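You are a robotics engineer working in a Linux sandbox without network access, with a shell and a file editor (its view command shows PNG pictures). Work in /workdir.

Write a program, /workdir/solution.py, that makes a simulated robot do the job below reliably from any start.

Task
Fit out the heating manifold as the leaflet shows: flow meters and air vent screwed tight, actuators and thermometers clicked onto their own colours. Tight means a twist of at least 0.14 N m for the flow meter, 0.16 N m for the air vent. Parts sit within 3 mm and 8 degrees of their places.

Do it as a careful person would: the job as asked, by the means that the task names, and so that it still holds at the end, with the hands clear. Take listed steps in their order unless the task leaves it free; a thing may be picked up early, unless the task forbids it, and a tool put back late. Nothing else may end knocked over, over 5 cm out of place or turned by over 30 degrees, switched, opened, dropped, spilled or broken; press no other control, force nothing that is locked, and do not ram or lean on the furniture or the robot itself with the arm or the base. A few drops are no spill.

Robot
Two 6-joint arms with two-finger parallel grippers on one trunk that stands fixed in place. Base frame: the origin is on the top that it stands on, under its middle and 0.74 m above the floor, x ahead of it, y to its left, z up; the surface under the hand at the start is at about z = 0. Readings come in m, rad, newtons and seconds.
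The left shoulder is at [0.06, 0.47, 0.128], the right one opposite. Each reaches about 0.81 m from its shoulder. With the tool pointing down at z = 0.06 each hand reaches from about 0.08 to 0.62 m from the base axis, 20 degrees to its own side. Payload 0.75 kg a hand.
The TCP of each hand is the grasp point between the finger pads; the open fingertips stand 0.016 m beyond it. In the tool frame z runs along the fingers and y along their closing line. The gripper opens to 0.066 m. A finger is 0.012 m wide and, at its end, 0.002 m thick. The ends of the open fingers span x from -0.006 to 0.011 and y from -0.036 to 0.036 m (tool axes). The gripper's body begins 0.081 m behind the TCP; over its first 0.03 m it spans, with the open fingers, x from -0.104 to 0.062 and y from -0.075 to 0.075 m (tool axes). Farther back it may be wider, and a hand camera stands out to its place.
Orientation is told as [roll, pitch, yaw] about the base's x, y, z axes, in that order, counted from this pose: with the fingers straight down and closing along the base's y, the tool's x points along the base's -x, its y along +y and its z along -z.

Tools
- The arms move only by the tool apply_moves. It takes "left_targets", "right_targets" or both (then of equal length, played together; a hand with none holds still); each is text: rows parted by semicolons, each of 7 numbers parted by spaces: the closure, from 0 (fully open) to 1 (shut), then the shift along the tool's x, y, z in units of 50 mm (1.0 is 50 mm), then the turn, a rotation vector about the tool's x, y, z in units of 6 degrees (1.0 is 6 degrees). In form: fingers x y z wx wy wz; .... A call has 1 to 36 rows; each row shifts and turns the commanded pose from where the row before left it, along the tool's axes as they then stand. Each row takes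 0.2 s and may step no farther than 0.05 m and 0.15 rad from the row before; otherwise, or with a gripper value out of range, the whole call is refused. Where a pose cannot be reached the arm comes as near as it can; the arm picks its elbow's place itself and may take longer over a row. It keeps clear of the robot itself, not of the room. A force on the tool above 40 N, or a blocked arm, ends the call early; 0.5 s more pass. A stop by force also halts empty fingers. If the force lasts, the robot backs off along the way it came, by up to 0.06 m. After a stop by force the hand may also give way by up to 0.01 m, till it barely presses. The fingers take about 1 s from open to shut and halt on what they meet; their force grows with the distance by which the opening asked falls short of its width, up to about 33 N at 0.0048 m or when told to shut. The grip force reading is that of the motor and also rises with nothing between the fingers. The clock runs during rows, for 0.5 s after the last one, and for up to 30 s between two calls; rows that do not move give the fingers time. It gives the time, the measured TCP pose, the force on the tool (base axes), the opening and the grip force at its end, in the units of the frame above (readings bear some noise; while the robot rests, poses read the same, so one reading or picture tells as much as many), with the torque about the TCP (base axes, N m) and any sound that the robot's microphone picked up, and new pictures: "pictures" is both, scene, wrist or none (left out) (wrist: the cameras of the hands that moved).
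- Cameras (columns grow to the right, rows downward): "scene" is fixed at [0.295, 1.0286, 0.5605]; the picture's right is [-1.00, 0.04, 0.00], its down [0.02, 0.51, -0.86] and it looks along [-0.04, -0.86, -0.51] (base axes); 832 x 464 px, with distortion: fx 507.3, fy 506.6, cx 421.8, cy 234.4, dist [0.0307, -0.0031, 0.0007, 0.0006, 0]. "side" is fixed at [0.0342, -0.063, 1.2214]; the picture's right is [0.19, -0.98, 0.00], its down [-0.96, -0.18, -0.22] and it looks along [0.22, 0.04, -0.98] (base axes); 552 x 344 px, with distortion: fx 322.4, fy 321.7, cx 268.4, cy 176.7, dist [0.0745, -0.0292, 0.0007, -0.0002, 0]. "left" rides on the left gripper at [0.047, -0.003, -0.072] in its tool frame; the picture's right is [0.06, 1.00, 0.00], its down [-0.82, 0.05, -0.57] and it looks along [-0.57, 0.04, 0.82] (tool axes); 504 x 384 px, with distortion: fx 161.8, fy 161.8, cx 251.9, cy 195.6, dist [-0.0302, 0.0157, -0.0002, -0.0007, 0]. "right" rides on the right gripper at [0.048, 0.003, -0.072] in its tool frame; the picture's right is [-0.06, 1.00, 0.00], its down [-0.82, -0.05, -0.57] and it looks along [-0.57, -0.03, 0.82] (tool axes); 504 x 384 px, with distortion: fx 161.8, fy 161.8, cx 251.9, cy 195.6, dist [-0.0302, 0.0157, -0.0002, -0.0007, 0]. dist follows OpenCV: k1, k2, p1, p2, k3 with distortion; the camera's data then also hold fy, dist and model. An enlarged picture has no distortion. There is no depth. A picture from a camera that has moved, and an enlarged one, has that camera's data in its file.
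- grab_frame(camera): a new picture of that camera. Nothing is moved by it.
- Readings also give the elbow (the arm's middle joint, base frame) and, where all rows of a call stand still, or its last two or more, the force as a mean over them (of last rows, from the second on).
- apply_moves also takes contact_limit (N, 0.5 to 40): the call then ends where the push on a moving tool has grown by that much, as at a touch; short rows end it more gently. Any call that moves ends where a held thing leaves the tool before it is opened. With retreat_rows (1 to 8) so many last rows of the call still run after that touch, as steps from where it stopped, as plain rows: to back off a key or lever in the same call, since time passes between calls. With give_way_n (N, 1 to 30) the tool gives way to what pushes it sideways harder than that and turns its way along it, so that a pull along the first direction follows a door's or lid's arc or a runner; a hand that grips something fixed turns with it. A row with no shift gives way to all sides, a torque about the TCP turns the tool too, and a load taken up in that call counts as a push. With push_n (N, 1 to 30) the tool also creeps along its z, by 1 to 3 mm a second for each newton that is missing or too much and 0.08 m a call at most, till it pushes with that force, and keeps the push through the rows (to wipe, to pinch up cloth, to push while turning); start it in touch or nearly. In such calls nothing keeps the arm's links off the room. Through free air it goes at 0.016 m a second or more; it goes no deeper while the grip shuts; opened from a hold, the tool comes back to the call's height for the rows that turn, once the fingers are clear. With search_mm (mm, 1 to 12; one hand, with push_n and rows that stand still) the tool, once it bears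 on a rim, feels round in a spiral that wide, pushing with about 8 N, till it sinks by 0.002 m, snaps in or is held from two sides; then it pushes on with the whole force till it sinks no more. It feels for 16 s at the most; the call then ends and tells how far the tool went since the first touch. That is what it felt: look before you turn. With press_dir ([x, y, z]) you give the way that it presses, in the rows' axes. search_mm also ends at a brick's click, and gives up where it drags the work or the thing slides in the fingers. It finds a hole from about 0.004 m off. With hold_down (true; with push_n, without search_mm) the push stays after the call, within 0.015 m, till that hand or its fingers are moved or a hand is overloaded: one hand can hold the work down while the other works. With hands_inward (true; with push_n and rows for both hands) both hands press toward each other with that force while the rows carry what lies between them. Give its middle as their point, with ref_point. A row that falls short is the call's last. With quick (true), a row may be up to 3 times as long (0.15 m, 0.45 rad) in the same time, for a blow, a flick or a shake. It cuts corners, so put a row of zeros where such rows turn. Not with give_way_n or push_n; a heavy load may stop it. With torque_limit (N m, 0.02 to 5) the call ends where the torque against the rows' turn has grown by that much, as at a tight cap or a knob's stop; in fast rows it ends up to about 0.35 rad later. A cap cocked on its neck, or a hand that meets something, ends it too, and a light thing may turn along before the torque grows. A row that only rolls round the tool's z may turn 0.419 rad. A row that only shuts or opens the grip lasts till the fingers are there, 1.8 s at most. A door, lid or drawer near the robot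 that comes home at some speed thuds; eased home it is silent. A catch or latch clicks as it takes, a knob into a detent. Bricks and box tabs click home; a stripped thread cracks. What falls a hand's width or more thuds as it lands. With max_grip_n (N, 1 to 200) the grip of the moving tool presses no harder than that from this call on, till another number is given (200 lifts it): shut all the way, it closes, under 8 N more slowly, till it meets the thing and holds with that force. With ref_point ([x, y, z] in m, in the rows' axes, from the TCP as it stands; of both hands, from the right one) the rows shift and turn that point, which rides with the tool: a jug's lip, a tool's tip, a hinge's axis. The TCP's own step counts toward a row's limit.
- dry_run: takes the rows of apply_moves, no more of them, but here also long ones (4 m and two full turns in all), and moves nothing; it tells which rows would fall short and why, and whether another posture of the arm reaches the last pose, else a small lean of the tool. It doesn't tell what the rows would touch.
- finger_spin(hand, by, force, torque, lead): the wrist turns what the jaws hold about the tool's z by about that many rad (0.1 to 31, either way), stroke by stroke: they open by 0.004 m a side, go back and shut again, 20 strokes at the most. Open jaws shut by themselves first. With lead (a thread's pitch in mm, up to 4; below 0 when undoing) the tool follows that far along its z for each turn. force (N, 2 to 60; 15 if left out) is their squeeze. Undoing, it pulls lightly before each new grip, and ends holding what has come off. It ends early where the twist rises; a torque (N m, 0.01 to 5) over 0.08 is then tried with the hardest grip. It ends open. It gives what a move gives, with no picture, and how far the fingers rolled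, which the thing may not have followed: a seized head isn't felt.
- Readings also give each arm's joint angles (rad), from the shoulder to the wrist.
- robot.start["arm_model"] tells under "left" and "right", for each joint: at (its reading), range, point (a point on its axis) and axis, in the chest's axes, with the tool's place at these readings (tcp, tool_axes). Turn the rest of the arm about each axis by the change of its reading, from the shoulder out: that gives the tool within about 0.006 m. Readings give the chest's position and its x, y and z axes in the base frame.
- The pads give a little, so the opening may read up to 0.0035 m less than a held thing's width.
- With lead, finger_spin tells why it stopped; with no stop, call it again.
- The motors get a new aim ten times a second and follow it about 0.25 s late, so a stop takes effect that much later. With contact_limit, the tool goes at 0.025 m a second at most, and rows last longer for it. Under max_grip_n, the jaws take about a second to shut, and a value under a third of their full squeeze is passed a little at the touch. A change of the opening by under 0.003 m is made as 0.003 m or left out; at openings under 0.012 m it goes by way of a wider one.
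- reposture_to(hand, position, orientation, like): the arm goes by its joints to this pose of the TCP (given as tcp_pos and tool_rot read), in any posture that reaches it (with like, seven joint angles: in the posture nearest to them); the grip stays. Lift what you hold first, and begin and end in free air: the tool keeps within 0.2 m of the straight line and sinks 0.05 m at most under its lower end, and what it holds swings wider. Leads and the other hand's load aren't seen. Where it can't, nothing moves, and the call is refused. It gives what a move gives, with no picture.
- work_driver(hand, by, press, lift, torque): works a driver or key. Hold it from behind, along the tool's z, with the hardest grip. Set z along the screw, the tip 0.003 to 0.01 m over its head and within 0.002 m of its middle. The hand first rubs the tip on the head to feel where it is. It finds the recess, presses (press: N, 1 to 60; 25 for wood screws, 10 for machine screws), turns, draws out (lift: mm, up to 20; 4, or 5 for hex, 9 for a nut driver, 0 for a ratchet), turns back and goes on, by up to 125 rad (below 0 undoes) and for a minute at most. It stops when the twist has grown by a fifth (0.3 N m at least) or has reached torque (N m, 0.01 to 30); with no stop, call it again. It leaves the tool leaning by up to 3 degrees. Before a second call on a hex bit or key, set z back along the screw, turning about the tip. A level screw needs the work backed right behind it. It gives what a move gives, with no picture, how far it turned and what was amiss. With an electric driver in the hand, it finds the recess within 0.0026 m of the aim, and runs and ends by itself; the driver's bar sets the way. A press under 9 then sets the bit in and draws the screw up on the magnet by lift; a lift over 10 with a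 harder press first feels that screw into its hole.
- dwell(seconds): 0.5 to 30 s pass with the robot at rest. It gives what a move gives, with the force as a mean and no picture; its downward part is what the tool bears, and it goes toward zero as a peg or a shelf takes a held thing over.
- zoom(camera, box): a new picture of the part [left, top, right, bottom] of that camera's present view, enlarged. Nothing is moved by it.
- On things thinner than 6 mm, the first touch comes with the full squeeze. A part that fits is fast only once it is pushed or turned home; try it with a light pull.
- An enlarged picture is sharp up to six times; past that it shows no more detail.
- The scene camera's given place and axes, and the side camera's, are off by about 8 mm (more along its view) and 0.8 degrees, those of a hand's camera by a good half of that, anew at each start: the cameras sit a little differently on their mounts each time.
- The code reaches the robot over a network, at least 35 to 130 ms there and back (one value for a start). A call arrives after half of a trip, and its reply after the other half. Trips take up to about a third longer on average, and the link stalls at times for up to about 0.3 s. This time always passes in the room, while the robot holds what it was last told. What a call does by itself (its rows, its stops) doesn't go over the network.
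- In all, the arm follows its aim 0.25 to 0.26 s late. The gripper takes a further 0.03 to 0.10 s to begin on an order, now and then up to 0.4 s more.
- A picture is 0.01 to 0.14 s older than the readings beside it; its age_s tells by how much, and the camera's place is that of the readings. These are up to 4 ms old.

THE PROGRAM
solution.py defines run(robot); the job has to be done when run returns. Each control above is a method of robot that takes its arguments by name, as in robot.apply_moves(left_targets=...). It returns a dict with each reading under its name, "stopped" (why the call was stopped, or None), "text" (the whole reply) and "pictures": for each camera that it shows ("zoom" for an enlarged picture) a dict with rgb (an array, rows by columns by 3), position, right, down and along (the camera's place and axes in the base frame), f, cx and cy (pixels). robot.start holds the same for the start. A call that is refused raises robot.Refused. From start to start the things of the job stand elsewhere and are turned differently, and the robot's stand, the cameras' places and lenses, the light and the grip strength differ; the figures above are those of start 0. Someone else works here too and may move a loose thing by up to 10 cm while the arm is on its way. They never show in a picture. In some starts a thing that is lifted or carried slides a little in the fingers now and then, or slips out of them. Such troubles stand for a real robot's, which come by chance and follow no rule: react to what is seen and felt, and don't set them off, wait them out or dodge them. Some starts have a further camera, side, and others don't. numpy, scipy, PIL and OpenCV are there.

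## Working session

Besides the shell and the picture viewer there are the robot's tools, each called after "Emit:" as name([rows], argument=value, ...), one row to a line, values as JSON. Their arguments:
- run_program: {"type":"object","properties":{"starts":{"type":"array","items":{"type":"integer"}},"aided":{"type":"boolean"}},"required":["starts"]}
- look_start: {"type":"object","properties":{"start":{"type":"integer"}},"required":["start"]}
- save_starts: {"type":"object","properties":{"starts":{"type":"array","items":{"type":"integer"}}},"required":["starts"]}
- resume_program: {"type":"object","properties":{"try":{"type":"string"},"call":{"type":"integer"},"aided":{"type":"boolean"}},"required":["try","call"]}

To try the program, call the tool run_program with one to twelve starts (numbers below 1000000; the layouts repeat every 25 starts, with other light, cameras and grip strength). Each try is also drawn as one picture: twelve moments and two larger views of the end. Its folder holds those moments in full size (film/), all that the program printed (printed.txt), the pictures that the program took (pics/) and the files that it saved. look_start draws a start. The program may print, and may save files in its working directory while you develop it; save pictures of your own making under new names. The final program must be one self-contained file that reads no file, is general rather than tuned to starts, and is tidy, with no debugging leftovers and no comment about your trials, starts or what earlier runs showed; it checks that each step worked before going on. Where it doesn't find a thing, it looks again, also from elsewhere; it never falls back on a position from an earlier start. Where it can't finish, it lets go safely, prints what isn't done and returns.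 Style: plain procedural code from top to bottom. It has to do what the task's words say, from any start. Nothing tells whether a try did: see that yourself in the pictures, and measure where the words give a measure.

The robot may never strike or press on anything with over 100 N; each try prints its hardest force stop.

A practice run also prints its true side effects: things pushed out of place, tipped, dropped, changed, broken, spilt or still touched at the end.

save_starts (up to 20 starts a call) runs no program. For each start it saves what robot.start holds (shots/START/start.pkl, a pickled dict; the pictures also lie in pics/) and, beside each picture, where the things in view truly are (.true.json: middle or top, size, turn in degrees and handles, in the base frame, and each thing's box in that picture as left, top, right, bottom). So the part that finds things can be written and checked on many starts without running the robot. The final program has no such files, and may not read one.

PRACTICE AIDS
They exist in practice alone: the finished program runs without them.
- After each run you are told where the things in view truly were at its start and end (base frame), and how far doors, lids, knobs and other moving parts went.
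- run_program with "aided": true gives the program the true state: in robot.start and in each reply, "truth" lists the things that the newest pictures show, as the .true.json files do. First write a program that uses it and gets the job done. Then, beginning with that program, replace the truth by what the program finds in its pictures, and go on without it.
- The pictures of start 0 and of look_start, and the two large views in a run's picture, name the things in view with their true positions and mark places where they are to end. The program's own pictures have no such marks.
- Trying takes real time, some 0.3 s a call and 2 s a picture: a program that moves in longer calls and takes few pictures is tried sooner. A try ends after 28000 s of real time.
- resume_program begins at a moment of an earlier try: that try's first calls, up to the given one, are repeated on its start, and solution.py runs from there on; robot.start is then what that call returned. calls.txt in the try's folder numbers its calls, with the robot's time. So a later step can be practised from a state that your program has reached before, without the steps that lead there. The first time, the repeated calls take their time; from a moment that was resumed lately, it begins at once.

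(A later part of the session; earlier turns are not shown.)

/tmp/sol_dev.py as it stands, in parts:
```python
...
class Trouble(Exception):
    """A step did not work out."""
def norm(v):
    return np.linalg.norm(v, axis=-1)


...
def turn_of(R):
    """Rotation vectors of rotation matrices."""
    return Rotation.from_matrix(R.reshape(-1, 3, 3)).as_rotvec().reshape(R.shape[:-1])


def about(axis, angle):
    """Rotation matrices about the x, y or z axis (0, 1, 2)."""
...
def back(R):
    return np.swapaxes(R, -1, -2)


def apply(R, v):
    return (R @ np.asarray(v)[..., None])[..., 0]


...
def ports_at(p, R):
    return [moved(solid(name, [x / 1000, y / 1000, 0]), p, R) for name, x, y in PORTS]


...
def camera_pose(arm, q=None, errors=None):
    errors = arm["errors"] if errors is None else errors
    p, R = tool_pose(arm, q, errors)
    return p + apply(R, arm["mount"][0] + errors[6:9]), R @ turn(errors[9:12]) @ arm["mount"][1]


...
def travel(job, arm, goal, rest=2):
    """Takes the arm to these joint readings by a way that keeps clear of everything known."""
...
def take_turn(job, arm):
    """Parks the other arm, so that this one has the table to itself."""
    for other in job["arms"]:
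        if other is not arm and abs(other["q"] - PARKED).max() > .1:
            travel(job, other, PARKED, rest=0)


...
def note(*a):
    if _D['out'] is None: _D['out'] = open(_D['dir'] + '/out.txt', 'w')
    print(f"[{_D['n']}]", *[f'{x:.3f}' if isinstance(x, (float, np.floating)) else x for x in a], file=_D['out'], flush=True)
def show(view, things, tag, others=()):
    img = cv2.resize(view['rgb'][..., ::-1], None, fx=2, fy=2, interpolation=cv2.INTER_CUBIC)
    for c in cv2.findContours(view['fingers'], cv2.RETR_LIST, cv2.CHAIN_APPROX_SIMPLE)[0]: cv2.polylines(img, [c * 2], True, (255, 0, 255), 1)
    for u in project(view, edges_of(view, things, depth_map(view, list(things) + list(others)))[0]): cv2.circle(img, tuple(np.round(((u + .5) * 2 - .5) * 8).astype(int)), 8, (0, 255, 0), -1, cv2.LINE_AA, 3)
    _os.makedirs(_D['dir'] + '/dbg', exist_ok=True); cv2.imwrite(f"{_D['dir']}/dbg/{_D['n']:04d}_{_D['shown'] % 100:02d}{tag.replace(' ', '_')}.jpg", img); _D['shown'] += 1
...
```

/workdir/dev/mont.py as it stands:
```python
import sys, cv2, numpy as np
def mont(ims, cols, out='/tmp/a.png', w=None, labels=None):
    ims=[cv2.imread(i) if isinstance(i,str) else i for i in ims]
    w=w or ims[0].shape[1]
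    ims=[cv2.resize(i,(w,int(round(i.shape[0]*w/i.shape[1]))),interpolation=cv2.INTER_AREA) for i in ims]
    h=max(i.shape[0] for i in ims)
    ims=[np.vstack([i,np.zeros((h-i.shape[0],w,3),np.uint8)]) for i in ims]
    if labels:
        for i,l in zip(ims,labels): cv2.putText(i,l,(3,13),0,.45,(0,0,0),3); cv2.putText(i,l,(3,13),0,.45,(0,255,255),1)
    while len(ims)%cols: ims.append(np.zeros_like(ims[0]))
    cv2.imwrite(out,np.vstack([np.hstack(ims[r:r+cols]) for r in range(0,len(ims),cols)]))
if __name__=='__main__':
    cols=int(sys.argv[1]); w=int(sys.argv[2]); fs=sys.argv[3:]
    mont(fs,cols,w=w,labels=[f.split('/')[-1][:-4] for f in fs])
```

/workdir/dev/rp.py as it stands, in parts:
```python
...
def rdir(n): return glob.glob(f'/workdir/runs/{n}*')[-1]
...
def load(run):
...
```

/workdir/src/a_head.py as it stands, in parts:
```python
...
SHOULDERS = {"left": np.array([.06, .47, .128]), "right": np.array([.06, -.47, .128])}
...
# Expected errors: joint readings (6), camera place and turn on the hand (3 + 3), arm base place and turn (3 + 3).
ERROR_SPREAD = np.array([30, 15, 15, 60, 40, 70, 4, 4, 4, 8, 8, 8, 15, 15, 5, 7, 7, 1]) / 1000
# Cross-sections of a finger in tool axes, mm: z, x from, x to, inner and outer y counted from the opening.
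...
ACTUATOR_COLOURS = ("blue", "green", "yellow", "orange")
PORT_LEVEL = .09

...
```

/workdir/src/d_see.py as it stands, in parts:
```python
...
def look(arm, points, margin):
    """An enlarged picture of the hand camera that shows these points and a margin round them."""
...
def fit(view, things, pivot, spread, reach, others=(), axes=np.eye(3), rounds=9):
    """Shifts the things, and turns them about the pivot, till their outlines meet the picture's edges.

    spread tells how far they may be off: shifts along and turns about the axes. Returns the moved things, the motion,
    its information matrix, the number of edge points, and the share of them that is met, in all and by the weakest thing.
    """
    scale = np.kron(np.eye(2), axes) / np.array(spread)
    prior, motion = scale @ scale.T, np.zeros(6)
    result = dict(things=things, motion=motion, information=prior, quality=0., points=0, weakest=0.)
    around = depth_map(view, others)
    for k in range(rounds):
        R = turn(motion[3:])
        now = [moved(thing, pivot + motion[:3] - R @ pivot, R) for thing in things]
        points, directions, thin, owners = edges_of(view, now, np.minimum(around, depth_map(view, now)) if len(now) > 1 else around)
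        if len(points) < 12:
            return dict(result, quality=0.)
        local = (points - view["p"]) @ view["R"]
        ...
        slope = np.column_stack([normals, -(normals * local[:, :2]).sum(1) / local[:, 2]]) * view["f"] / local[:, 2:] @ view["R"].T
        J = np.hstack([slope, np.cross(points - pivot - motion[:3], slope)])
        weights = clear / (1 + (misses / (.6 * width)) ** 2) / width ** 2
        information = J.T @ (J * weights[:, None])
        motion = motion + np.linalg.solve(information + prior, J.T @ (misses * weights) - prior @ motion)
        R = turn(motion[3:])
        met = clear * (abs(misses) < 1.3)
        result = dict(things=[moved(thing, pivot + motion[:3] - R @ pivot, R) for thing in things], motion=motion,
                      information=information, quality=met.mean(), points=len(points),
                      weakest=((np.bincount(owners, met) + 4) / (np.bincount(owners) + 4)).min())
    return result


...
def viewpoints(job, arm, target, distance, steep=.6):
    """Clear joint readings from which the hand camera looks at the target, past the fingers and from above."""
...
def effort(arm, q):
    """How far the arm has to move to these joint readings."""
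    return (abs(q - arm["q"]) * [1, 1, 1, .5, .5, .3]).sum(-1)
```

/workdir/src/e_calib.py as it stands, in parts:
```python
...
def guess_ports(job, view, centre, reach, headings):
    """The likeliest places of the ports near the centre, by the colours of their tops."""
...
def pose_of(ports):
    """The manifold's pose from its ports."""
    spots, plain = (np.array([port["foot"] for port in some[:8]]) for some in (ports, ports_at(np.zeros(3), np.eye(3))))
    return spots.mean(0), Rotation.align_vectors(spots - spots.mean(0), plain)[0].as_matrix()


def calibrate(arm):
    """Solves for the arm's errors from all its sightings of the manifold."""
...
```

```bash
cd /workdir; cat src/e_calib.py dev/x1.py dev/spy.py dev/rp.py dev/build.py
```

```text
# ---------------------------------------------------------------- calibrating on the manifold

def guess_ports(job, view, centre, reach, headings):
    """The likeliest places of the ports near the centre, by the colours of their tops."""
    half, loose = 85, 6
    plan = plan_view(job, view, centre, reach + half * CELL, PORT_LEVEL)
    off = np.hypot(*np.mgrid[-12:13, -12:13]) * CELL
    kernel = np.float32((off < .014) - .45 * (abs(off - .021) < .004))
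    tops = {look: cv2.filter2D(np.maximum(plan["maps"][look], 0), -1, kernel) for look in ("brass", "red", "blue")}
    strain = (np.mgrid[-loose:loose + 1, -loose:loose + 1] ** 2).sum(0) * .8
    nearby = {look: grey_dilation(top, structure=-strain) for look, top in tops.items()}
    span, layouts, scores = len(plan["seen"]) - 2 * half, [], []
    for heading in headings:
        layouts.append([(SHAPES[port["name"]]["looks"][-2], *np.round(port["foot"][1::-1] / CELL + half).astype(int))
                        for port in ports_at(np.zeros(3), about(2, heading))])
        scores.append(sum(nearby[look][i:i + span, j:j + span] for look, i, j in layouts[-1]))
    scores = np.array(scores)
    for _ in range(3):
        k, row, column = np.unravel_index(scores.argmax(), scores.shape)
        scores[:, max(row - 8, 0):row + 9, max(column - 8, 0):column + 9] = -np.inf
        ports = ports_at(np.append(plan["corner"] + np.add([column, row], half) * CELL, PORT_LEVEL), about(2, headings[k]))
        spots, weights = [], []
        for look, i, j in layouts[k]:
            window = tops[look][row + i - loose:row + i + loose + 1, column + j - loose:column + j + loose + 1] - strain / 2
            di, dj = np.unravel_index(window.argmax(), window.shape)
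            spots.append(np.append(plan["corner"] + np.array([column + j + dj - loose, row + i + di - loose]) * CELL, PORT_LEVEL))
            weights.append([np.clip(window.max() / 60 - .4, 0, .6)])
        from_eye, pixels = np.array([port["foot"] for port in ports]) - view["p"], project(view, np.array(spots))

        def misfit(motion):
            now = project(view, view["p"] + motion[:3] + from_eye @ turn(motion[3:]).T)
            return np.concatenate([((now - pixels) * weights).ravel(), motion[:3] / .02, motion[3:] / .07])

        motion = least_squares(misfit, np.zeros(6), x_scale=.01, loss="cauchy").x
        R = turn(motion[3:])
        yield [moved(port, view["p"] + motion[:3] - R @ view["p"], R) for port in ports]


def pose_of(ports):
    """The manifold's pose from its ports."""
    spots, plain = (np.array([port["foot"] for port in some[:8]]) for some in (ports, ports_at(np.zeros(3), np.eye(3))))
    return spots.mean(0), Rotation.align_vectors(spots - spots.mean(0), plain)[0].as_matrix()


def calibrate(arm):
    """Solves for the arm's errors from all its sightings of the manifold."""
    q, p, R, weights = (np.array(column) for column in zip(*arm["sightings"]))

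    def misfit(errors):
        p_now, R_now = camera_pose(arm, q, errors)
        return np.append(apply(weights, np.hstack([p_now - p, turn_of(R_now @ back(R))])), errors / ERROR_SPREAD)

    result = least_squares(misfit, arm["errors"], x_scale=ERROR_SPREAD, loss="soft_l1", f_scale=2)
    arm["errors"] = result.x
    arm["cov"] = np.linalg.inv(result.jac.T @ result.jac); arm["res"] = result.fun  #dbg


def note_sighting(job, arm, view, found):
    """Notes where the camera must have been to see the manifold as it was found, and calibrates anew."""
    p, R = pose_of(found["things"])
    rigid = job["manifold"][1] @ R.T
    spread = np.linalg.inv(found["information"] / 4 + np.eye(6)) + np.diag(np.repeat([.0003, .0015], 3) ** 2)
    arm["sightings"].append([view["q"], job["manifold"][0] + rigid @ (view["p"] - p), rigid @ view["R"],
                             np.linalg.cholesky(np.linalg.inv(spread)).T])
    calibrate(arm)


def seek_manifold(job, arm):
    """Looks for the manifold in a wide picture and calibrates on it if it is seen."""
    known = job["manifold"]
    centre, R = known or (np.array([.3, 0, PORT_LEVEL]), np.eye(3))
    reach, headings = (.04, np.arange(-9, 10, 3)) if known else (.2, np.arange(-24, 25, 3))
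    view = look(arm, np.array([port["foot"] for port in ports_at(centre, R)]), reach)
    for ports in guess_ports(job, view, centre, reach, turn_of(R)[2] + np.radians(headings)):
        for slack in (.004, .002):
            found = fit(view, ports, view["p"], [.03] * 3 + [.08] * 3, slack, rounds=7)
            ports = found["things"]
        note("seek", arm["side"], found["quality"], found["weakest"], found["points"], (pose_of(ports)[0] - centre) * 1000); show(view, ports, "seek")  #dbg
        if found["quality"] > .68 and found["weakest"] > .35 and found["points"] > 200:
            p, R = pose_of(ports)
            job["manifold"] = known or (np.append(p[:2], PORT_LEVEL), about(2, turn_of(R)[2]))
            note_sighting(job, arm, view, found)
            return


def calibrate_on_manifold(job, arm):
    """Looks at the manifold from postures that differ as much as they can."""
    take_turn(job, arm)
    tried = []
    while len(arm["sightings"]) < 9:
        if len(tried) == 20:
            raise Trouble("the manifold is not seen well enough")
        centre = job["manifold"][0] if job["manifold"] else np.array([.3, 0, PORT_LEVEL])
        if arm["sightings"]:
            q = np.vstack([viewpoints(job, arm, centre + SHOULDERS[arm["side"]] * [0, .1, 0], distance, .7) for distance in (.17, .23)])
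            merit = np.min([norm((q - other) * [2, 2, 2, 1.5, 1.5, .6]) for other in tried], 0) - .1 * effort(arm, q)
        else:
            q = np.vstack([viewpoints(job, arm, centre, distance, .6) for distance in (.27, .33)])
            merit = abs(camera_pose(arm, q)[1][:, 1, 0]) - .05 * effort(arm, q) - sum(2 * (norm(q - other) < .5) for other in tried)
        tried.append(q[merit.argmax()])
        travel(job, arm, tried[-1])
        seek_manifold(job, arm)


def anchor_to_base(job, arm):
    """Shifts the manifold's place so that this arm's base stands where it is known to stand."""
    shift = arm["errors"][12:15] * [1, 1, 0]
    job["manifold"] = job["manifold"][0] - shift, job["manifold"][1]
    for sighting in arm["sightings"]:
        sighting[1] = sighting[1] - shift
    calibrate(arm)


def run(robot):
    job = dict(arms=[make_arm(robot, side) for side in SHOULDERS], manifold=None, parts=[], wood=np.array([.23, .38, 5.1]),
               furniture=[box([.8, 0, 0], [.25, .35, .26]), box([.3, 0, 0], [.5, .9, .09])])
    for arm in job['arms']:
        calibrate_on_manifold(job, arm)
        if arm['side'] == 'left': anchor_to_base(job, arm)
        note(job['manifold'][0] * 1000, 'errors', arm['errors'] * 1000); note('sd', np.sqrt(np.diag(arm['cov'])) * 1000, 'rms', arm['res'][:-18].std())
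    for arm in job['arms']:
        take_turn(job, arm)
        s = np.sign(SHOULDERS[arm['side']][1])
        for x, y in [(.14, .08), (.12, .26), (.3, .33), (.5, .1), (.52, .33), (.5, .56), (.28, .6)]:
            target = np.array([x, y * s, 0]); q = viewpoints(job, arm, target, .28, .5)
            if not len(q): note('none', x, y); continue
            travel(job, arm, q[effort(arm, q).argmin()]); view = look(arm, target, .22); note('survey', view['n'])
    save_job(job, 'cal')
    if FINGERS:
        left, right = job['arms']
        travel(job, right, joints_for(right, np.array([.25, -.12, .3]), about(0, 1.35) @ TOOL_DOWN @ about(2, 0)))
        for yaw, g in ((0, 0), (-1.57, 0), (-1.57, .066)):
            travel(job, left, joints_for(left, np.array([.26, .1, .28]), about(2, yaw) @ TOOL_DOWN)); set_fingers(left, g)
            p, R = tool_pose(left); view = look(right, p + [0, 0, .07], .11); note('finger', view['n'], p * 1000)
            _pk.dump((p, R, left['gap'], view), open(f'finger{view["n"]}.pkl', 'wb'))
FINGERS = False


# ======== dev harness (not in the final file)
import pickle as _pk, time as _tm, os as _os
np.set_printoptions(precision=2, suppress=True, linewidth=220)
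_D = dict(n=0, t0=_tm.time(), out=None, shown=0, views=0, dir='.')
def note(*a):
    if _D['out'] is None: _D['out'] = open(_D['dir'] + '/out.txt', 'w')
    print(f"[{_D['n']}]", *[f'{x:.3f}' if isinstance(x, (float, np.floating)) else x for x in a], file=_D['out'], flush=True)
def show(view, things, tag, others=()):
    img = cv2.resize(view['rgb'][..., ::-1], None, fx=2, fy=2, interpolation=cv2.INTER_CUBIC)
    for c in cv2.findContours(view['fingers'], cv2.RETR_LIST, cv2.CHAIN_APPROX_SIMPLE)[0]: cv2.polylines(img, [c * 2], True, (255, 0, 255), 1)
    for u in project(view, edges_of(view, things, depth_map(view, list(things) + list(others)))[0]): cv2.circle(img, tuple(np.round(((u + .5) * 2 - .5) * 8).astype(int)), 8, (0, 255, 0), -1, cv2.LINE_AA, 3)
    _os.makedirs(_D['dir'] + '/dbg', exist_ok=True); cv2.imwrite(f"{_D['dir']}/dbg/{_D['n']:04d}_{_D['shown'] % 100:02d}{tag.replace(' ', '_')}.jpg", img); _D['shown'] += 1
def keep_view(arm, view):
    view['n'] = _D['n']
    with open(_D['dir'] + '/views.pkl', 'ab') as f: _pk.dump(dict({k: v for k, v in view.items() if k not in ('rgb', 'lab', 'fingers')}, side=arm['side'], gap=arm['gap'], errors=arm['errors'], held=arm['held']), f)
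def save_job(job, name):
    j = dict(job, arms=[{k: v for k, v in a.items() if k not in ('robot', 'reply')} for a in job['arms']]); j.pop('robot', None)
    _pk.dump(j, open(f"{_D['dir']}/job_{name}.pkl", 'wb')); note('saved', name)
def load_job(robot, path):
    job = _pk.load(open(path, 'rb'))
    for a in job['arms']:
        a['robot'] = robot; take_readings(a, robot.start)
    return job
class Spy:
    def __init__(s, robot):
        s.r = robot; s.start = robot.start; s.Refused = robot.Refused; s.f = open('calls.pkl', 'wb'); _pk.dump(('start', {}, robot.start), s.f); s.f.flush()
    def __getattr__(s, name):
        def call(**k):
            r = getattr(s.r, name)(**k); _D['n'] += 1; _D['truth'] = r.get('truth', _D.get('truth'))
            d = dict(r, pictures={c: dict(p, rgb=cv2.imencode('.png', p['rgb'], [16, 1])[1]) for c, p in r.get('pictures', {}).items()})
            _pk.dump((name, k, d), s.f); s.f.flush()
            extra = [l for l in r.get('text','').split('\n') if not l.startswith(('left_', 'right_', 'time_s', 'chest', 'left joints', 'right joints')) and l.strip()]
            if name != 'zoom' and (extra or r.get('stopped')): note('   >', name, {a: b for a, b in k.items() if 'targets' not in a}, ' | '.join(extra)[:400])
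            return r
        return call
_run = run
def run(robot):
    try: _run(Spy(robot) if type(robot).__name__ != 'Replay' else robot)
    finally: note('real s', _tm.time() - _D['t0'], 'cpu', _tm.process_time())
import sys, glob, pickle; sys.path[:0]=['/workdir/dev']
from mont import mont
_t=''.join(open(f).read() for f in sorted(glob.glob('/workdir/src/*.py')))
if 'def run(' not in _t: _t+='\ndef run(robot): pass\n'
open('/tmp/sol_dev.py','w').write(_t+open('/workdir/dev/spy.py').read())
exec(compile(open('/tmp/sol_dev.py').read(),'/tmp/sol_dev.py','exec'))
_D['dir']='/tmp/rp'; _os.makedirs('/tmp/rp',exist_ok=True); D=_D
def stream(path):
    f=open(path,'rb')
    while True:
        try: yield pickle.load(f)
        except EOFError: return
def rdir(n): return glob.glob(f'/workdir/runs/{n}*')[-1]
def dec(p): return dict(p,rgb=cv2.imdecode(p['rgb'],1)) if p['rgb'].ndim<3 else p
def load(run):
    run=rdir(run); calls=list(stream(run+'/calls.pkl')); views={v['n']:v for v in stream(run+'/views.pkl')}
    class R0: start=calls[0][2]
    def view(n,errors=None):
        v=views[n]; arm=make_arm(R0,v['side']) if 'pictures' in R0.start and v['side'] in R0.start['pictures'] else dict(v['arm'])
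        arm.update(q=v['q'],gap=v['gap'],errors=v['errors'] if errors is None else errors[v['side']],held=v['held'])
        class R1:
            def zoom(**k): return dict(pictures=dict(zoom=dec(calls[n][2]['pictures']['zoom'])))
        arm['robot']=R1; D['n']=n; return arm,look(arm,np.zeros(3),.1)
    return calls,views,view
class Replay:
    """feeds logged replies to the program, whatever it asks"""
    def __init__(s,run): s.calls=list(stream(rdir(run)+'/calls.pkl')); s.start=s.calls[0][2]; s.Refused=ValueError; D['n']=0
    def __getattr__(s,name):
        def call(**k):
            D['n']+=1; nm,kk,r=s.calls[D['n']]; assert nm==name,(D['n'],nm,name)
            return dict(r,pictures={c:dec(p) for c,p in r['pictures'].items()})
        return call
def keep_view(arm,view): view['n']=D['n']
def dbg(pattern,cols=3,w=600,run=None):
    fs=sorted(sum([glob.glob((rdir(run) if run else '/tmp/rp')+'/dbg/'+p) for p in pattern.split()],[])); mont(fs,cols,w=w,labels=[f.split('/')[-1][:-4] for f in fs])
import time, os
"""build.py [final | experiment file]: joins src/*.py into solution.py"""
import sys, glob
text=''.join(open(f).read() for f in sorted(glob.glob('/workdir/src/*.py')))
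if sys.argv[1:]==['final']:
    text=''.join(l for l in text.splitlines(True) if '#dbg' not in l).rstrip()+'\n'
else:
    for f in sys.argv[1:]: text+='\n'+open(f).read()
    text+=open('/workdir/dev/spy.py').read()
open('/workdir/solution.py','w').write(text)
```

```bash
cd /workdir; cat dev/d0.py; cat dev/mont.py; cat py
```

```text
from v0 import *
from shapes0 import PROF
SHAPES={k:make_shape(*v) for k,v in PROF.items()}
TONES=dict(
wood=[(0,0,0,.04,.04,.2),(.09,.09,-.45,.06,.06,.3),(.15,.14,-.9,.08,.08,.3),(-.05,-.06,.2,.035,.04,.12)],
brass=[(.08,.55,-.25,.1,.18,.35),(-.06,.25,.25,.06,.15,.15)],
white=[(-.16,-.26,.25,.04,.06,.2)],
grey=[(-.14,-.23,-.1,.05,.06,.4)],
glass=[(-.08,-.16,-.2,.07,.07,.3)],
black=[(0,-.05,-1.4,.12,.17,.4)],
red=[(.9,-.15,-.95,.22,.14,.4),(.4,-.22,-.35,.17,.08,.25)],
blue=[(-.5,-.65,-.4,.15,.13,.4),(-.3,-.45,0,.08,.08,.2)],
green=[(-.65,.15,-.3,.22,.2,.4)],
yellow=[(-.06,.6,.1,.06,.22,.25)],
orange=[(.4,.4,-.3,.14,.22,.3)],
)
def likeness(tone):
    p={m:sum(np.exp(-.5*(((tone-np.float32(g[:3]))/np.float32(g[3:]))**2).sum(-1)) for g in gs) for m,gs in TONES.items()}
    wood=p['wood']*3+.02
    out={m:(2*v/(v+wood)-1).astype(np.float32) for m,v in p.items()}
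    other=np.max([v for m,v in p.items() if m!='wood'],0)
    out['wood']=(2*p['wood']*3/(wood+other)-1).astype(np.float32)
    return out
def rests(name):
    """(tilt of the axis from upright in degrees, height of origin)"""
    sh=SHAPES[name]; kind=name.split()[-1]
    out=[]
    for deg in dict(meter=[98],vent=[88],actuator=[90,0],dial=[0],collar=[0],insert=[0])[kind]:
        a=np.radians(deg); out.append((a,np.max(sh['rz'][:,0]*np.sin(a)-sh['rz'][:,1]*np.cos(a))))
    return out
SKIN={k:skin(s,.0025) for k,s in SHAPES.items()}
CELL=.002; LEVEL=.015
def plan_view(view,centre,half):
    n=int(half/CELL)*2; g=(np.arange(2*n)-n+.5)*CELL/2
    P=np.stack([*np.meshgrid(centre[0]+g,centre[1]+g),np.full((2*n,2*n),LEVEL)],-1)
    uv=project(view,P).astype(np.float32); tone,_=tones(cv2.GaussianBlur(view['rgb'],(0,0),.6))
    t=cv2.remap(tone,uv[...,0],uv[...,1],cv2.INTER_LINEAR,borderMode=cv2.BORDER_REPLICATE)
    H,W=tone.shape[:2]; d=P-view['pos']
    seen=(uv>0).all(-1)&(uv<[W-1,H-1]).all(-1)&(-d[...,2]>.5*np.linalg.norm(d,axis=-1))
    small=lambda m: cv2.resize(m.astype(np.float32),(n,n),interpolation=cv2.INTER_AREA)
    maps={m:small(v) for m,v in likeness(t).items()}; seen=small(seen)>.99
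    disc=lambda r: cv2.getStructuringElement(cv2.MORPH_ELLIPSE,(2*r+1,2*r+1))
    dark=cv2.morphologyEx((small(t[...,2])<-1.0).astype(np.uint8),cv2.MORPH_OPEN,disc(4))
    seen&=cv2.dilate(dark,disc(1))==0
    bulk=cv2.morphologyEx(((maps['wood']<0)|~seen).astype(np.uint8),cv2.MORPH_OPEN,disc(16))
    for m in maps: maps[m]=maps[m]*seen
    return dict(maps=maps,seen=seen,bulk=cv2.dilate(bulk,disc(1))>0,corner=np.array(centre[:2])-(n-1)/2*CELL,eye=view['pos'])
def stamp(plan,name,R,t,half):
    """cell weights by material of the part as the camera would see it, around cell of t"""
    X,N,A,M=SKIN[name]; P=t+X@R.T; d=plan['eye']-P; d/=np.linalg.norm(d,axis=1)[:,None]
    w=((N@R.T)*d).sum(1); k=(w>0)&(M!='steel'); 
    k[k]=~hidden(SHAPES[name],X[k],(plan['eye']-t)@R)
    P,d,w,M=P[k],d[k],(w*A)[k]/d[k,2]/CELL**2,M[k]
    ij=np.clip(np.round(((P-d*((P[:,2]-LEVEL)/d[:,2])[:,None])[:,:2]-t[:2]-R[:2,2]*SHAPES[name]['high']/2)/CELL).astype(int)+half,0,2*half)
    cell=ij[:,1]*(2*half+1)+ij[:,0]
    out={m:np.bincount(cell[M==m],w[M==m],(2*half+1)**2).reshape(2*half+1,-1).astype(np.float32) for m in set(M)}
    return out
def pose_of(name,tilt,height,heading,xy):
    R=turn([0,0,heading])@turn([0,tilt,0]); return R,np.append(xy-R[:2,2]*SHAPES[name]['high']/2,height)
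def detect(plan,names):
    maps=plan['maps']; half=22; reach=14; pad=half+reach
    big={m:np.pad(v,pad) for m,v in maps.items()}
    lure=np.max([maps[m] for m in ('brass','white','grey','red','blue')],0); lure[plan['bulk']]=-1
    lure=cv2.GaussianBlur(np.maximum(lure,0),(0,0),2); found=[]
    for _ in range(25):
        i,j=np.unravel_index(lure.argmax(),lure.shape)
        if lure[i,j]<.45: break
        xy=plan['corner']+np.array([j,i])*CELL; win={m:v[i:i+2*pad+1,j:j+2*pad+1] for m,v in big.items()}; best=None
        for name in names:
            for tilt,height in rests(name):
                for heading in (np.arange(0,2*np.pi,np.pi/10) if 0<tilt<3 else [0]):
                    R,t=pose_of(name,tilt,height,heading,xy); st=stamp(plan,name,R,t,half)
                    score=sum(cv2.matchTemplate(win[m],w,cv2.TM_CCORR) for m,w in st.items()); area=sum(st.values())
                    cover=cv2.GaussianBlur(area,(0,0),1.2)[half-reach:half+reach+1,half-reach:half+reach+1][::-1,::-1]
                    score=np.where(cover>.3,score,-999); a,b=np.unravel_index(score.argmax(),score.shape)
                    if best is None or score[a,b]>best[0]: best=(score[a,b],name,R,t+np.array([b-reach,a-reach,0])*CELL,area,a-reach,b-reach)
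        score,name,R,t,area,a,b=best
        wipe=np.zeros(big['wood'].shape,np.float32); wipe[i+pad,j+pad]=50
        if score>.3*area.sum():
            found.append(dict(name=name,R=R,t=t,score=score/area.sum()))
            wipe[i+a+reach:i+a+reach+2*half+1,j+b+reach:j+b+reach+2*half+1]+=area
        wipe=cv2.GaussianBlur(wipe,(0,0),2.5)
        lure[wipe[pad:-pad,pad:-pad]>.1]=0
    return found
import sys, cv2, numpy as np
def mont(ims, cols, out='/tmp/a.png', w=None, labels=None):
    ims=[cv2.imread(i) if isinstance(i,str) else i for i in ims]
    w=w or ims[0].shape[1]
    ims=[cv2.resize(i,(w,int(round(i.shape[0]*w/i.shape[1]))),interpolation=cv2.INTER_AREA) for i in ims]
    h=max(i.shape[0] for i in ims)
    ims=[np.vstack([i,np.zeros((h-i.shape[0],w,3),np.uint8)]) for i in ims]
    if labels:
        for i,l in zip(ims,labels): cv2.putText(i,l,(3,13),0,.45,(0,0,0),3); cv2.putText(i,l,(3,13),0,.45,(0,255,255),1)
    while len(ims)%cols: ims.append(np.zeros_like(ims[0]))
    cv2.imwrite(out,np.vstack([np.hstack(ims[r:r+cols]) for r in range(0,len(ims),cols)]))
if __name__=='__main__':
    cols=int(sys.argv[1]); w=int(sys.argv[2]); fs=sys.argv[3:]
    mont(fs,cols,w=w,labels=[f.split('/')[-1][:-4] for f in fs])
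#!/bin/sh
PYTHONPATH=/workdir/dev:$PYTHONPATH exec python3 "$@"
```

View /workdir/start0/pics/000_scene.png

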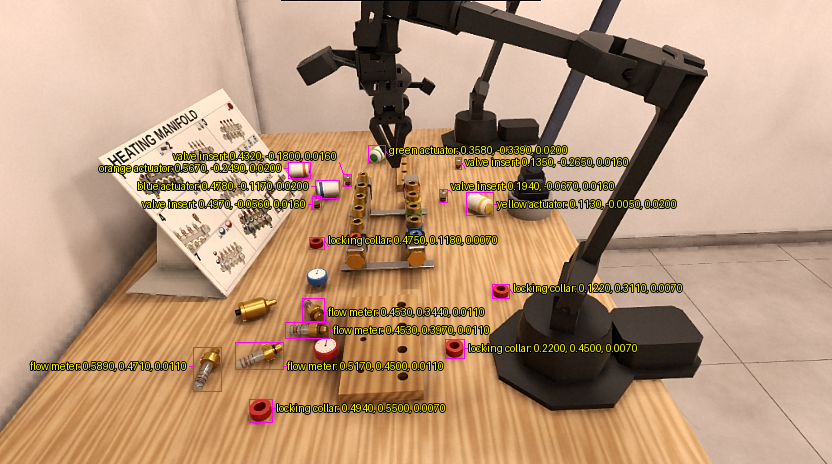

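```bash
cd /workdir; python3 - <<'E'
import re
s=open('src/e_calib.py').read()
i=s.index('def calibrate(arm):')
s=s[:i]+'''def calibrate(job):
    """Solves for the manifold's place and both arms' errors from all sightings, and drops a sighting that disagrees."""
    arms = [arm for arm in job["arms"] if arm["sightings"]]
    tables = [[np.array(column) for column in zip(*arm["sightings"])] for arm in arms]

    def misses(values):
        centre, heading = values[:3], about(2, values[3])
        for arm, errors, (q, spots, axes, weights) in zip(arms, values[4:].reshape(-1, 18), tables):
            p, R = camera_pose(arm, q, errors)
            yield apply(weights, np.hstack([(p - centre) @ heading - spots, turn_of(heading.T @ R @ back(axes))]))

    def misfit(values):
        return np.concatenate([np.vstack(list(misses(values))).ravel(), (values[2:] - expected) / spread[2:]])

    spread = np.concatenate([[.1, .1, .004, .5], *[ERROR_SPREAD] * len(arms)])
    expected = np.append(PORT_LEVEL, np.zeros(len(spread) - 3))
    values = np.concatenate([job["manifold"][0], turn_of(job["manifold"][1])[2:], *[arm["errors"] for arm in arms]])
    values = least_squares(misfit, values, x_scale=spread, loss="soft_l1", f_scale=2).x
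    job["manifold"] = values[:3], about(2, values[3])
    for arm, errors, rows in zip(arms, values[4:].reshape(-1, 18), list(misses(values))):
        arm["errors"] = errors
        arm["res"] = norm(rows)  #dbg
        if len(rows) > 3 and norm(rows).max() > 10:
            del arm["sightings"][norm(rows).argmax()]
            return calibrate(job)


def note_sighting(job, arm, view, found):
    """Notes where the camera was in the manifold's axes, and how well that is known, and calibrates anew."""
    p, R = pose_of(found["things"])
    spread = np.linalg.inv(found["information"] / 4 + np.eye(6)) + np.diag(np.repeat([.0003, .0015], 3) ** 2)
    weights = np.linalg.cholesky(np.linalg.inv(spread)).T @ np.kron(np.eye(2), R)
    arm["sightings"].append([view["q"], (view["p"] - p) @ R, R.T @ view["R"], weights])
    job["manifold"] = job["manifold"] or (p, about(2, turn_of(R)[2]))
    calibrate(job)


def seek_manifold(job, arm):
    """Looks for the manifold in a wide picture and calibrates on it if it is seen."""
    centre, R = job["manifold"] or (np.array([.3, 0, PORT_LEVEL]), np.eye(3))
    sure = len(arm["sightings"]) > 1
    reach, swing = (.03, 6) if sure else (.08, 15) if job["manifold"] else (.2, 24)
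    view = look(arm, np.array([port["foot"] for port in ports_at(centre, R)]), reach)
    best = None
    for ports in guess_ports(job, view, centre, reach, turn_of(R)[2] + np.radians(np.arange(-swing, swing + 1, 3))):
        for slack in (.004, .002):
            found = fit(view, ports, view["p"], [.03] * 3 + [.08] * 3, slack, rounds=7)
            ports = found["things"]
        note("seek", arm["side"], found["quality"], found["weakest"], found["points"], found["seen"], (pose_of(ports)[0] - centre) * 1000); show(view, ports, "seek")  #dbg
        if found["quality"] > .7 and found["weakest"] > .4 and found["seen"] >= (7 if sure else 10):
            best = max(best or found, found, key=lambda found: found["quality"])
            if sure:
                break
    if best:
        note_sighting(job, arm, view, best)


def calibrate_on_manifold(job, arm):
    """Looks at the manifold from postures that differ as much as they can."""
    take_turn(job, arm)
    tried = []
    while len(arm["sightings"]) < 9:
        if len(tried) == 24:
            raise Trouble("the manifold is not seen well enough")
        centre = job["manifold"][0] if job["manifold"] else np.array([.3, 0, PORT_LEVEL])
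        if len(arm["sightings"]) > 1:
            q = np.vstack([viewpoints(job, arm, centre + SHOULDERS[arm["side"]] * [0, .1, 0], distance, .7) for distance in (.17, .23)])
            merit = np.min([norm((q - other) * [2, 2, 2, 1.5, 1.5, .6]) for other in tried], 0) - .1 * effort(arm, q)
        else:
            q = np.vstack([viewpoints(job, arm, centre, distance, .6) for distance in (.27, .33)])
            merit = abs(camera_pose(arm, q)[1][:, 1, 0]) - .05 * effort(arm, q) - sum(2 * (norm(q - other) < .5) for other in tried)
        tried.append(q[merit.argmax()])
        travel(job, arm, tried[-1])
        seek_manifold(job, arm)


'''
open('src/e_calib.py','w').write(s)
s=open('src/d_see.py').read()
s=s.replace('quality=0., points=0, weakest=0.)','quality=0., points=0, seen=0, weakest=0.)')
s=s.replace('''information=information, quality=met.mean(), points=len(points),''','''information=information, quality=met.mean(), points=len(points), seen=(np.bincount(owners) > 8).sum(),''')
open('src/d_see.py','w').write(s)
s=open('src/a_head.py').read()
s=s.replace('[30, 15, 15, 60, 40, 70, 4, 4, 4, 8, 8, 8, 15, 15, 5, 7, 7, 1]','[30, 15, 15, 60, 40, 70, 5, 5, 7, 8, 8, 8, 2, 2, 2, 7, 7, 1]')
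open('src/a_head.py','w').write(s)
E
cat > /tmp/t.py <<'E'
from rp import *
for r in ['011_start6']+['012_start%d'%k for k in (1,2,3,5,7)]:
    job=pickle.load(open(rdir(r)+'/job_cal.pkl','rb')); p,R=job['manifold']
    for a in job['arms']:
        a['sightings']=[[q,(s-p)@R,R.T@A,w@np.kron(np.eye(2),R)] for q,s,A,w in a['sightings']]
    t=time.time(); calibrate(job); print(r,job['manifold'][0]*1000,turn_of(job['manifold'][1])[2]*1000,time.time()-t)
    for a in job['arms']: print('  ',a['errors']*1000,a['res'])
    pickle.dump(job,open(rdir(r)+'/job_cal2.pkl','wb'))
E
./py /tmp/t.py
```

```text
011_start6 [274.5  -97.63  92.25] 13.838676120543145 0.11440801620483398
   [ 8.03 -1.49  0.46 13.85 36.95 20.23  0.35  2.49  1.35  1.75 -1.22 -0.04  0.21 -2.47 -0.18 -3.09 -1.16  0.01] [0.51 0.42 1.21 0.58 0.59 0.65 1.18 0.47 1.26]
   [  43.72    0.47   -0.58 -103.65  -24.35  -58.59   -1.78   -0.79   -0.82    3.66   -2.83   -0.63   -0.21    2.47   -0.36   -6.87   -5.46    0.04] [1.21 1.19 0.62 1.12 0.93 0.94 0.72 0.84 0.73]
012_start1 [320.08 -98.11  91.8 ] 2.248950379635547 0.0602419376373291
   [ 14.19   4.42   9.58 -41.32  20.31  -1.63  -2.37   3.72   1.37   8.29  -4.07  -0.43   0.06   1.24  -0.21  -0.55 -12.12   0.02] [6.61 0.48 0.56 1.2  0.76 0.6  0.59 0.82 1.03]
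   [ -1.93   1.72  -1.85   9.5   25.66 -15.76   0.11  -2.9   -2.98   0.54   3.93   0.13  -0.06  -1.24  -0.23  -2.01  -4.74  -0.  ] [0.69 0.59 0.53 0.47 0.88 0.61 0.47 1.1  1.01]
012_start2 [328.31 -47.4   92.21] -4.29788702994591 0.09511852264404297
   [  0.33   3.35  -6.28  -4.96 -14.01 100.41   2.05  -0.81   1.06  -4.92   2.02   1.15  -0.11   0.63  -0.23  -0.76  -2.7    0.  ] [1.1  0.93 0.81 0.67 0.5  0.55 0.58 0.8  1.05]
   [-26.34   2.48  -2.74  60.41   0.55 -35.38  -1.55   4.15   4.84  -1.86   0.86  -0.92   0.11  -0.63  -0.3   -1.67  -8.41  -0.03] [0.72 0.76 1.1  0.87 0.45 0.56 0.55 0.5  0.9 ]
012_start3 [ 283.09 -147.07   91.72] 4.310224745062366 0.07558155059814453
   [ 10.69   3.3    1.44  -7.81 -17.89 -20.14  -0.89  -0.75   0.5    3.3    5.67  -0.16   0.06  -0.81   0.02   3.92  -9.44   0.01] [0.94 2.78 0.79 0.82 0.8  0.38 0.62 0.82 1.03]
   [  2.64   3.84  -0.7    2.12 -47.16 -62.37   2.83   0.21  -1.04  -0.77 -10.07  -0.75  -0.06   0.81  -0.44  -2.46  -8.31   0.  ] [1.25 1.01 1.13 0.77 0.66 0.86 1.21 1.2  0.93]
012_start5 [223.78   3.33  92.1 ] 7.526051930671046 0.08549380302429199
   [ 15.97  -0.8    0.43 -24.85  27.52 -39.86  -4.51  -0.01  13.66 -14.06 -10.18  -0.47   0.1    0.37  -0.23  -0.05  -4.36   0.02] [0.96 0.94 0.73 0.7  1.12 0.47 1.   0.94 1.24]
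   [  5.29   3.16   3.54   2.68 -13.82 -33.88   1.24   2.29  -5.48   1.26  -1.49  -0.69  -0.1   -0.37  -0.28   2.03  -8.37   0.01] [1.25 1.11 0.58 2.38 0.75 0.91 0.57 0.89 0.69]
012_start7 [329.02   2.22  92.18] 5.530002172228931 0.07978606224060059
   [ 16.9    0.92   0.05 -30.52  -3.02 -49.81  -3.52  -3.05   5.65   5.68  -8.62  -0.23   0.16  -0.7   -0.02  -0.98  -4.83   0.02] [0.74 1.08 1.01 0.7  0.58 0.42 0.52 0.66 1.19]
   [ 18.06  -3.14   0.31 -41.09 -38.15 -41.13   0.19  -0.37  -4.56   1.13   6.53  -0.47  -0.16   0.7   -0.51  -1.62  -0.36   0.02] [0.92 0.66 0.82 0.6  0.54 0.71 0.97 0.5  0.54]
```

```bash
cd /workdir; sed -i 's/^PORT_LEVEL = .09$/PORT_LEVEL = .092/' src/a_head.py; cat > /tmp/t.py <<'E'
from rp import *
r='012_start2'
calls,views,view=load(r); job=pickle.load(open(rdir(r)+'/job_cal2.pkl','rb')); err={a['side']:a['errors'] for a in job['arms']}
ns=[int(l.split()[-1]) for l in open(rdir(r)+'/out.txt') if 'survey' in l]
mont([view(n,err)[1]['rgb'][...,::-1].copy() for n in ns],4,w=480,labels=[str(n) for n in ns])
print(calls[0][2]['truth'][0])
E
./py /tmp/t.py
```

```text
{'name': 'locking collar', 'centre': [0.468, 0.12, 0.007], 'size': [0.028, 0.028, 0.013], 'yaw': 55.0, 'tilt': 0, 'foot_top_z': [0.0, 0.013]}
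```

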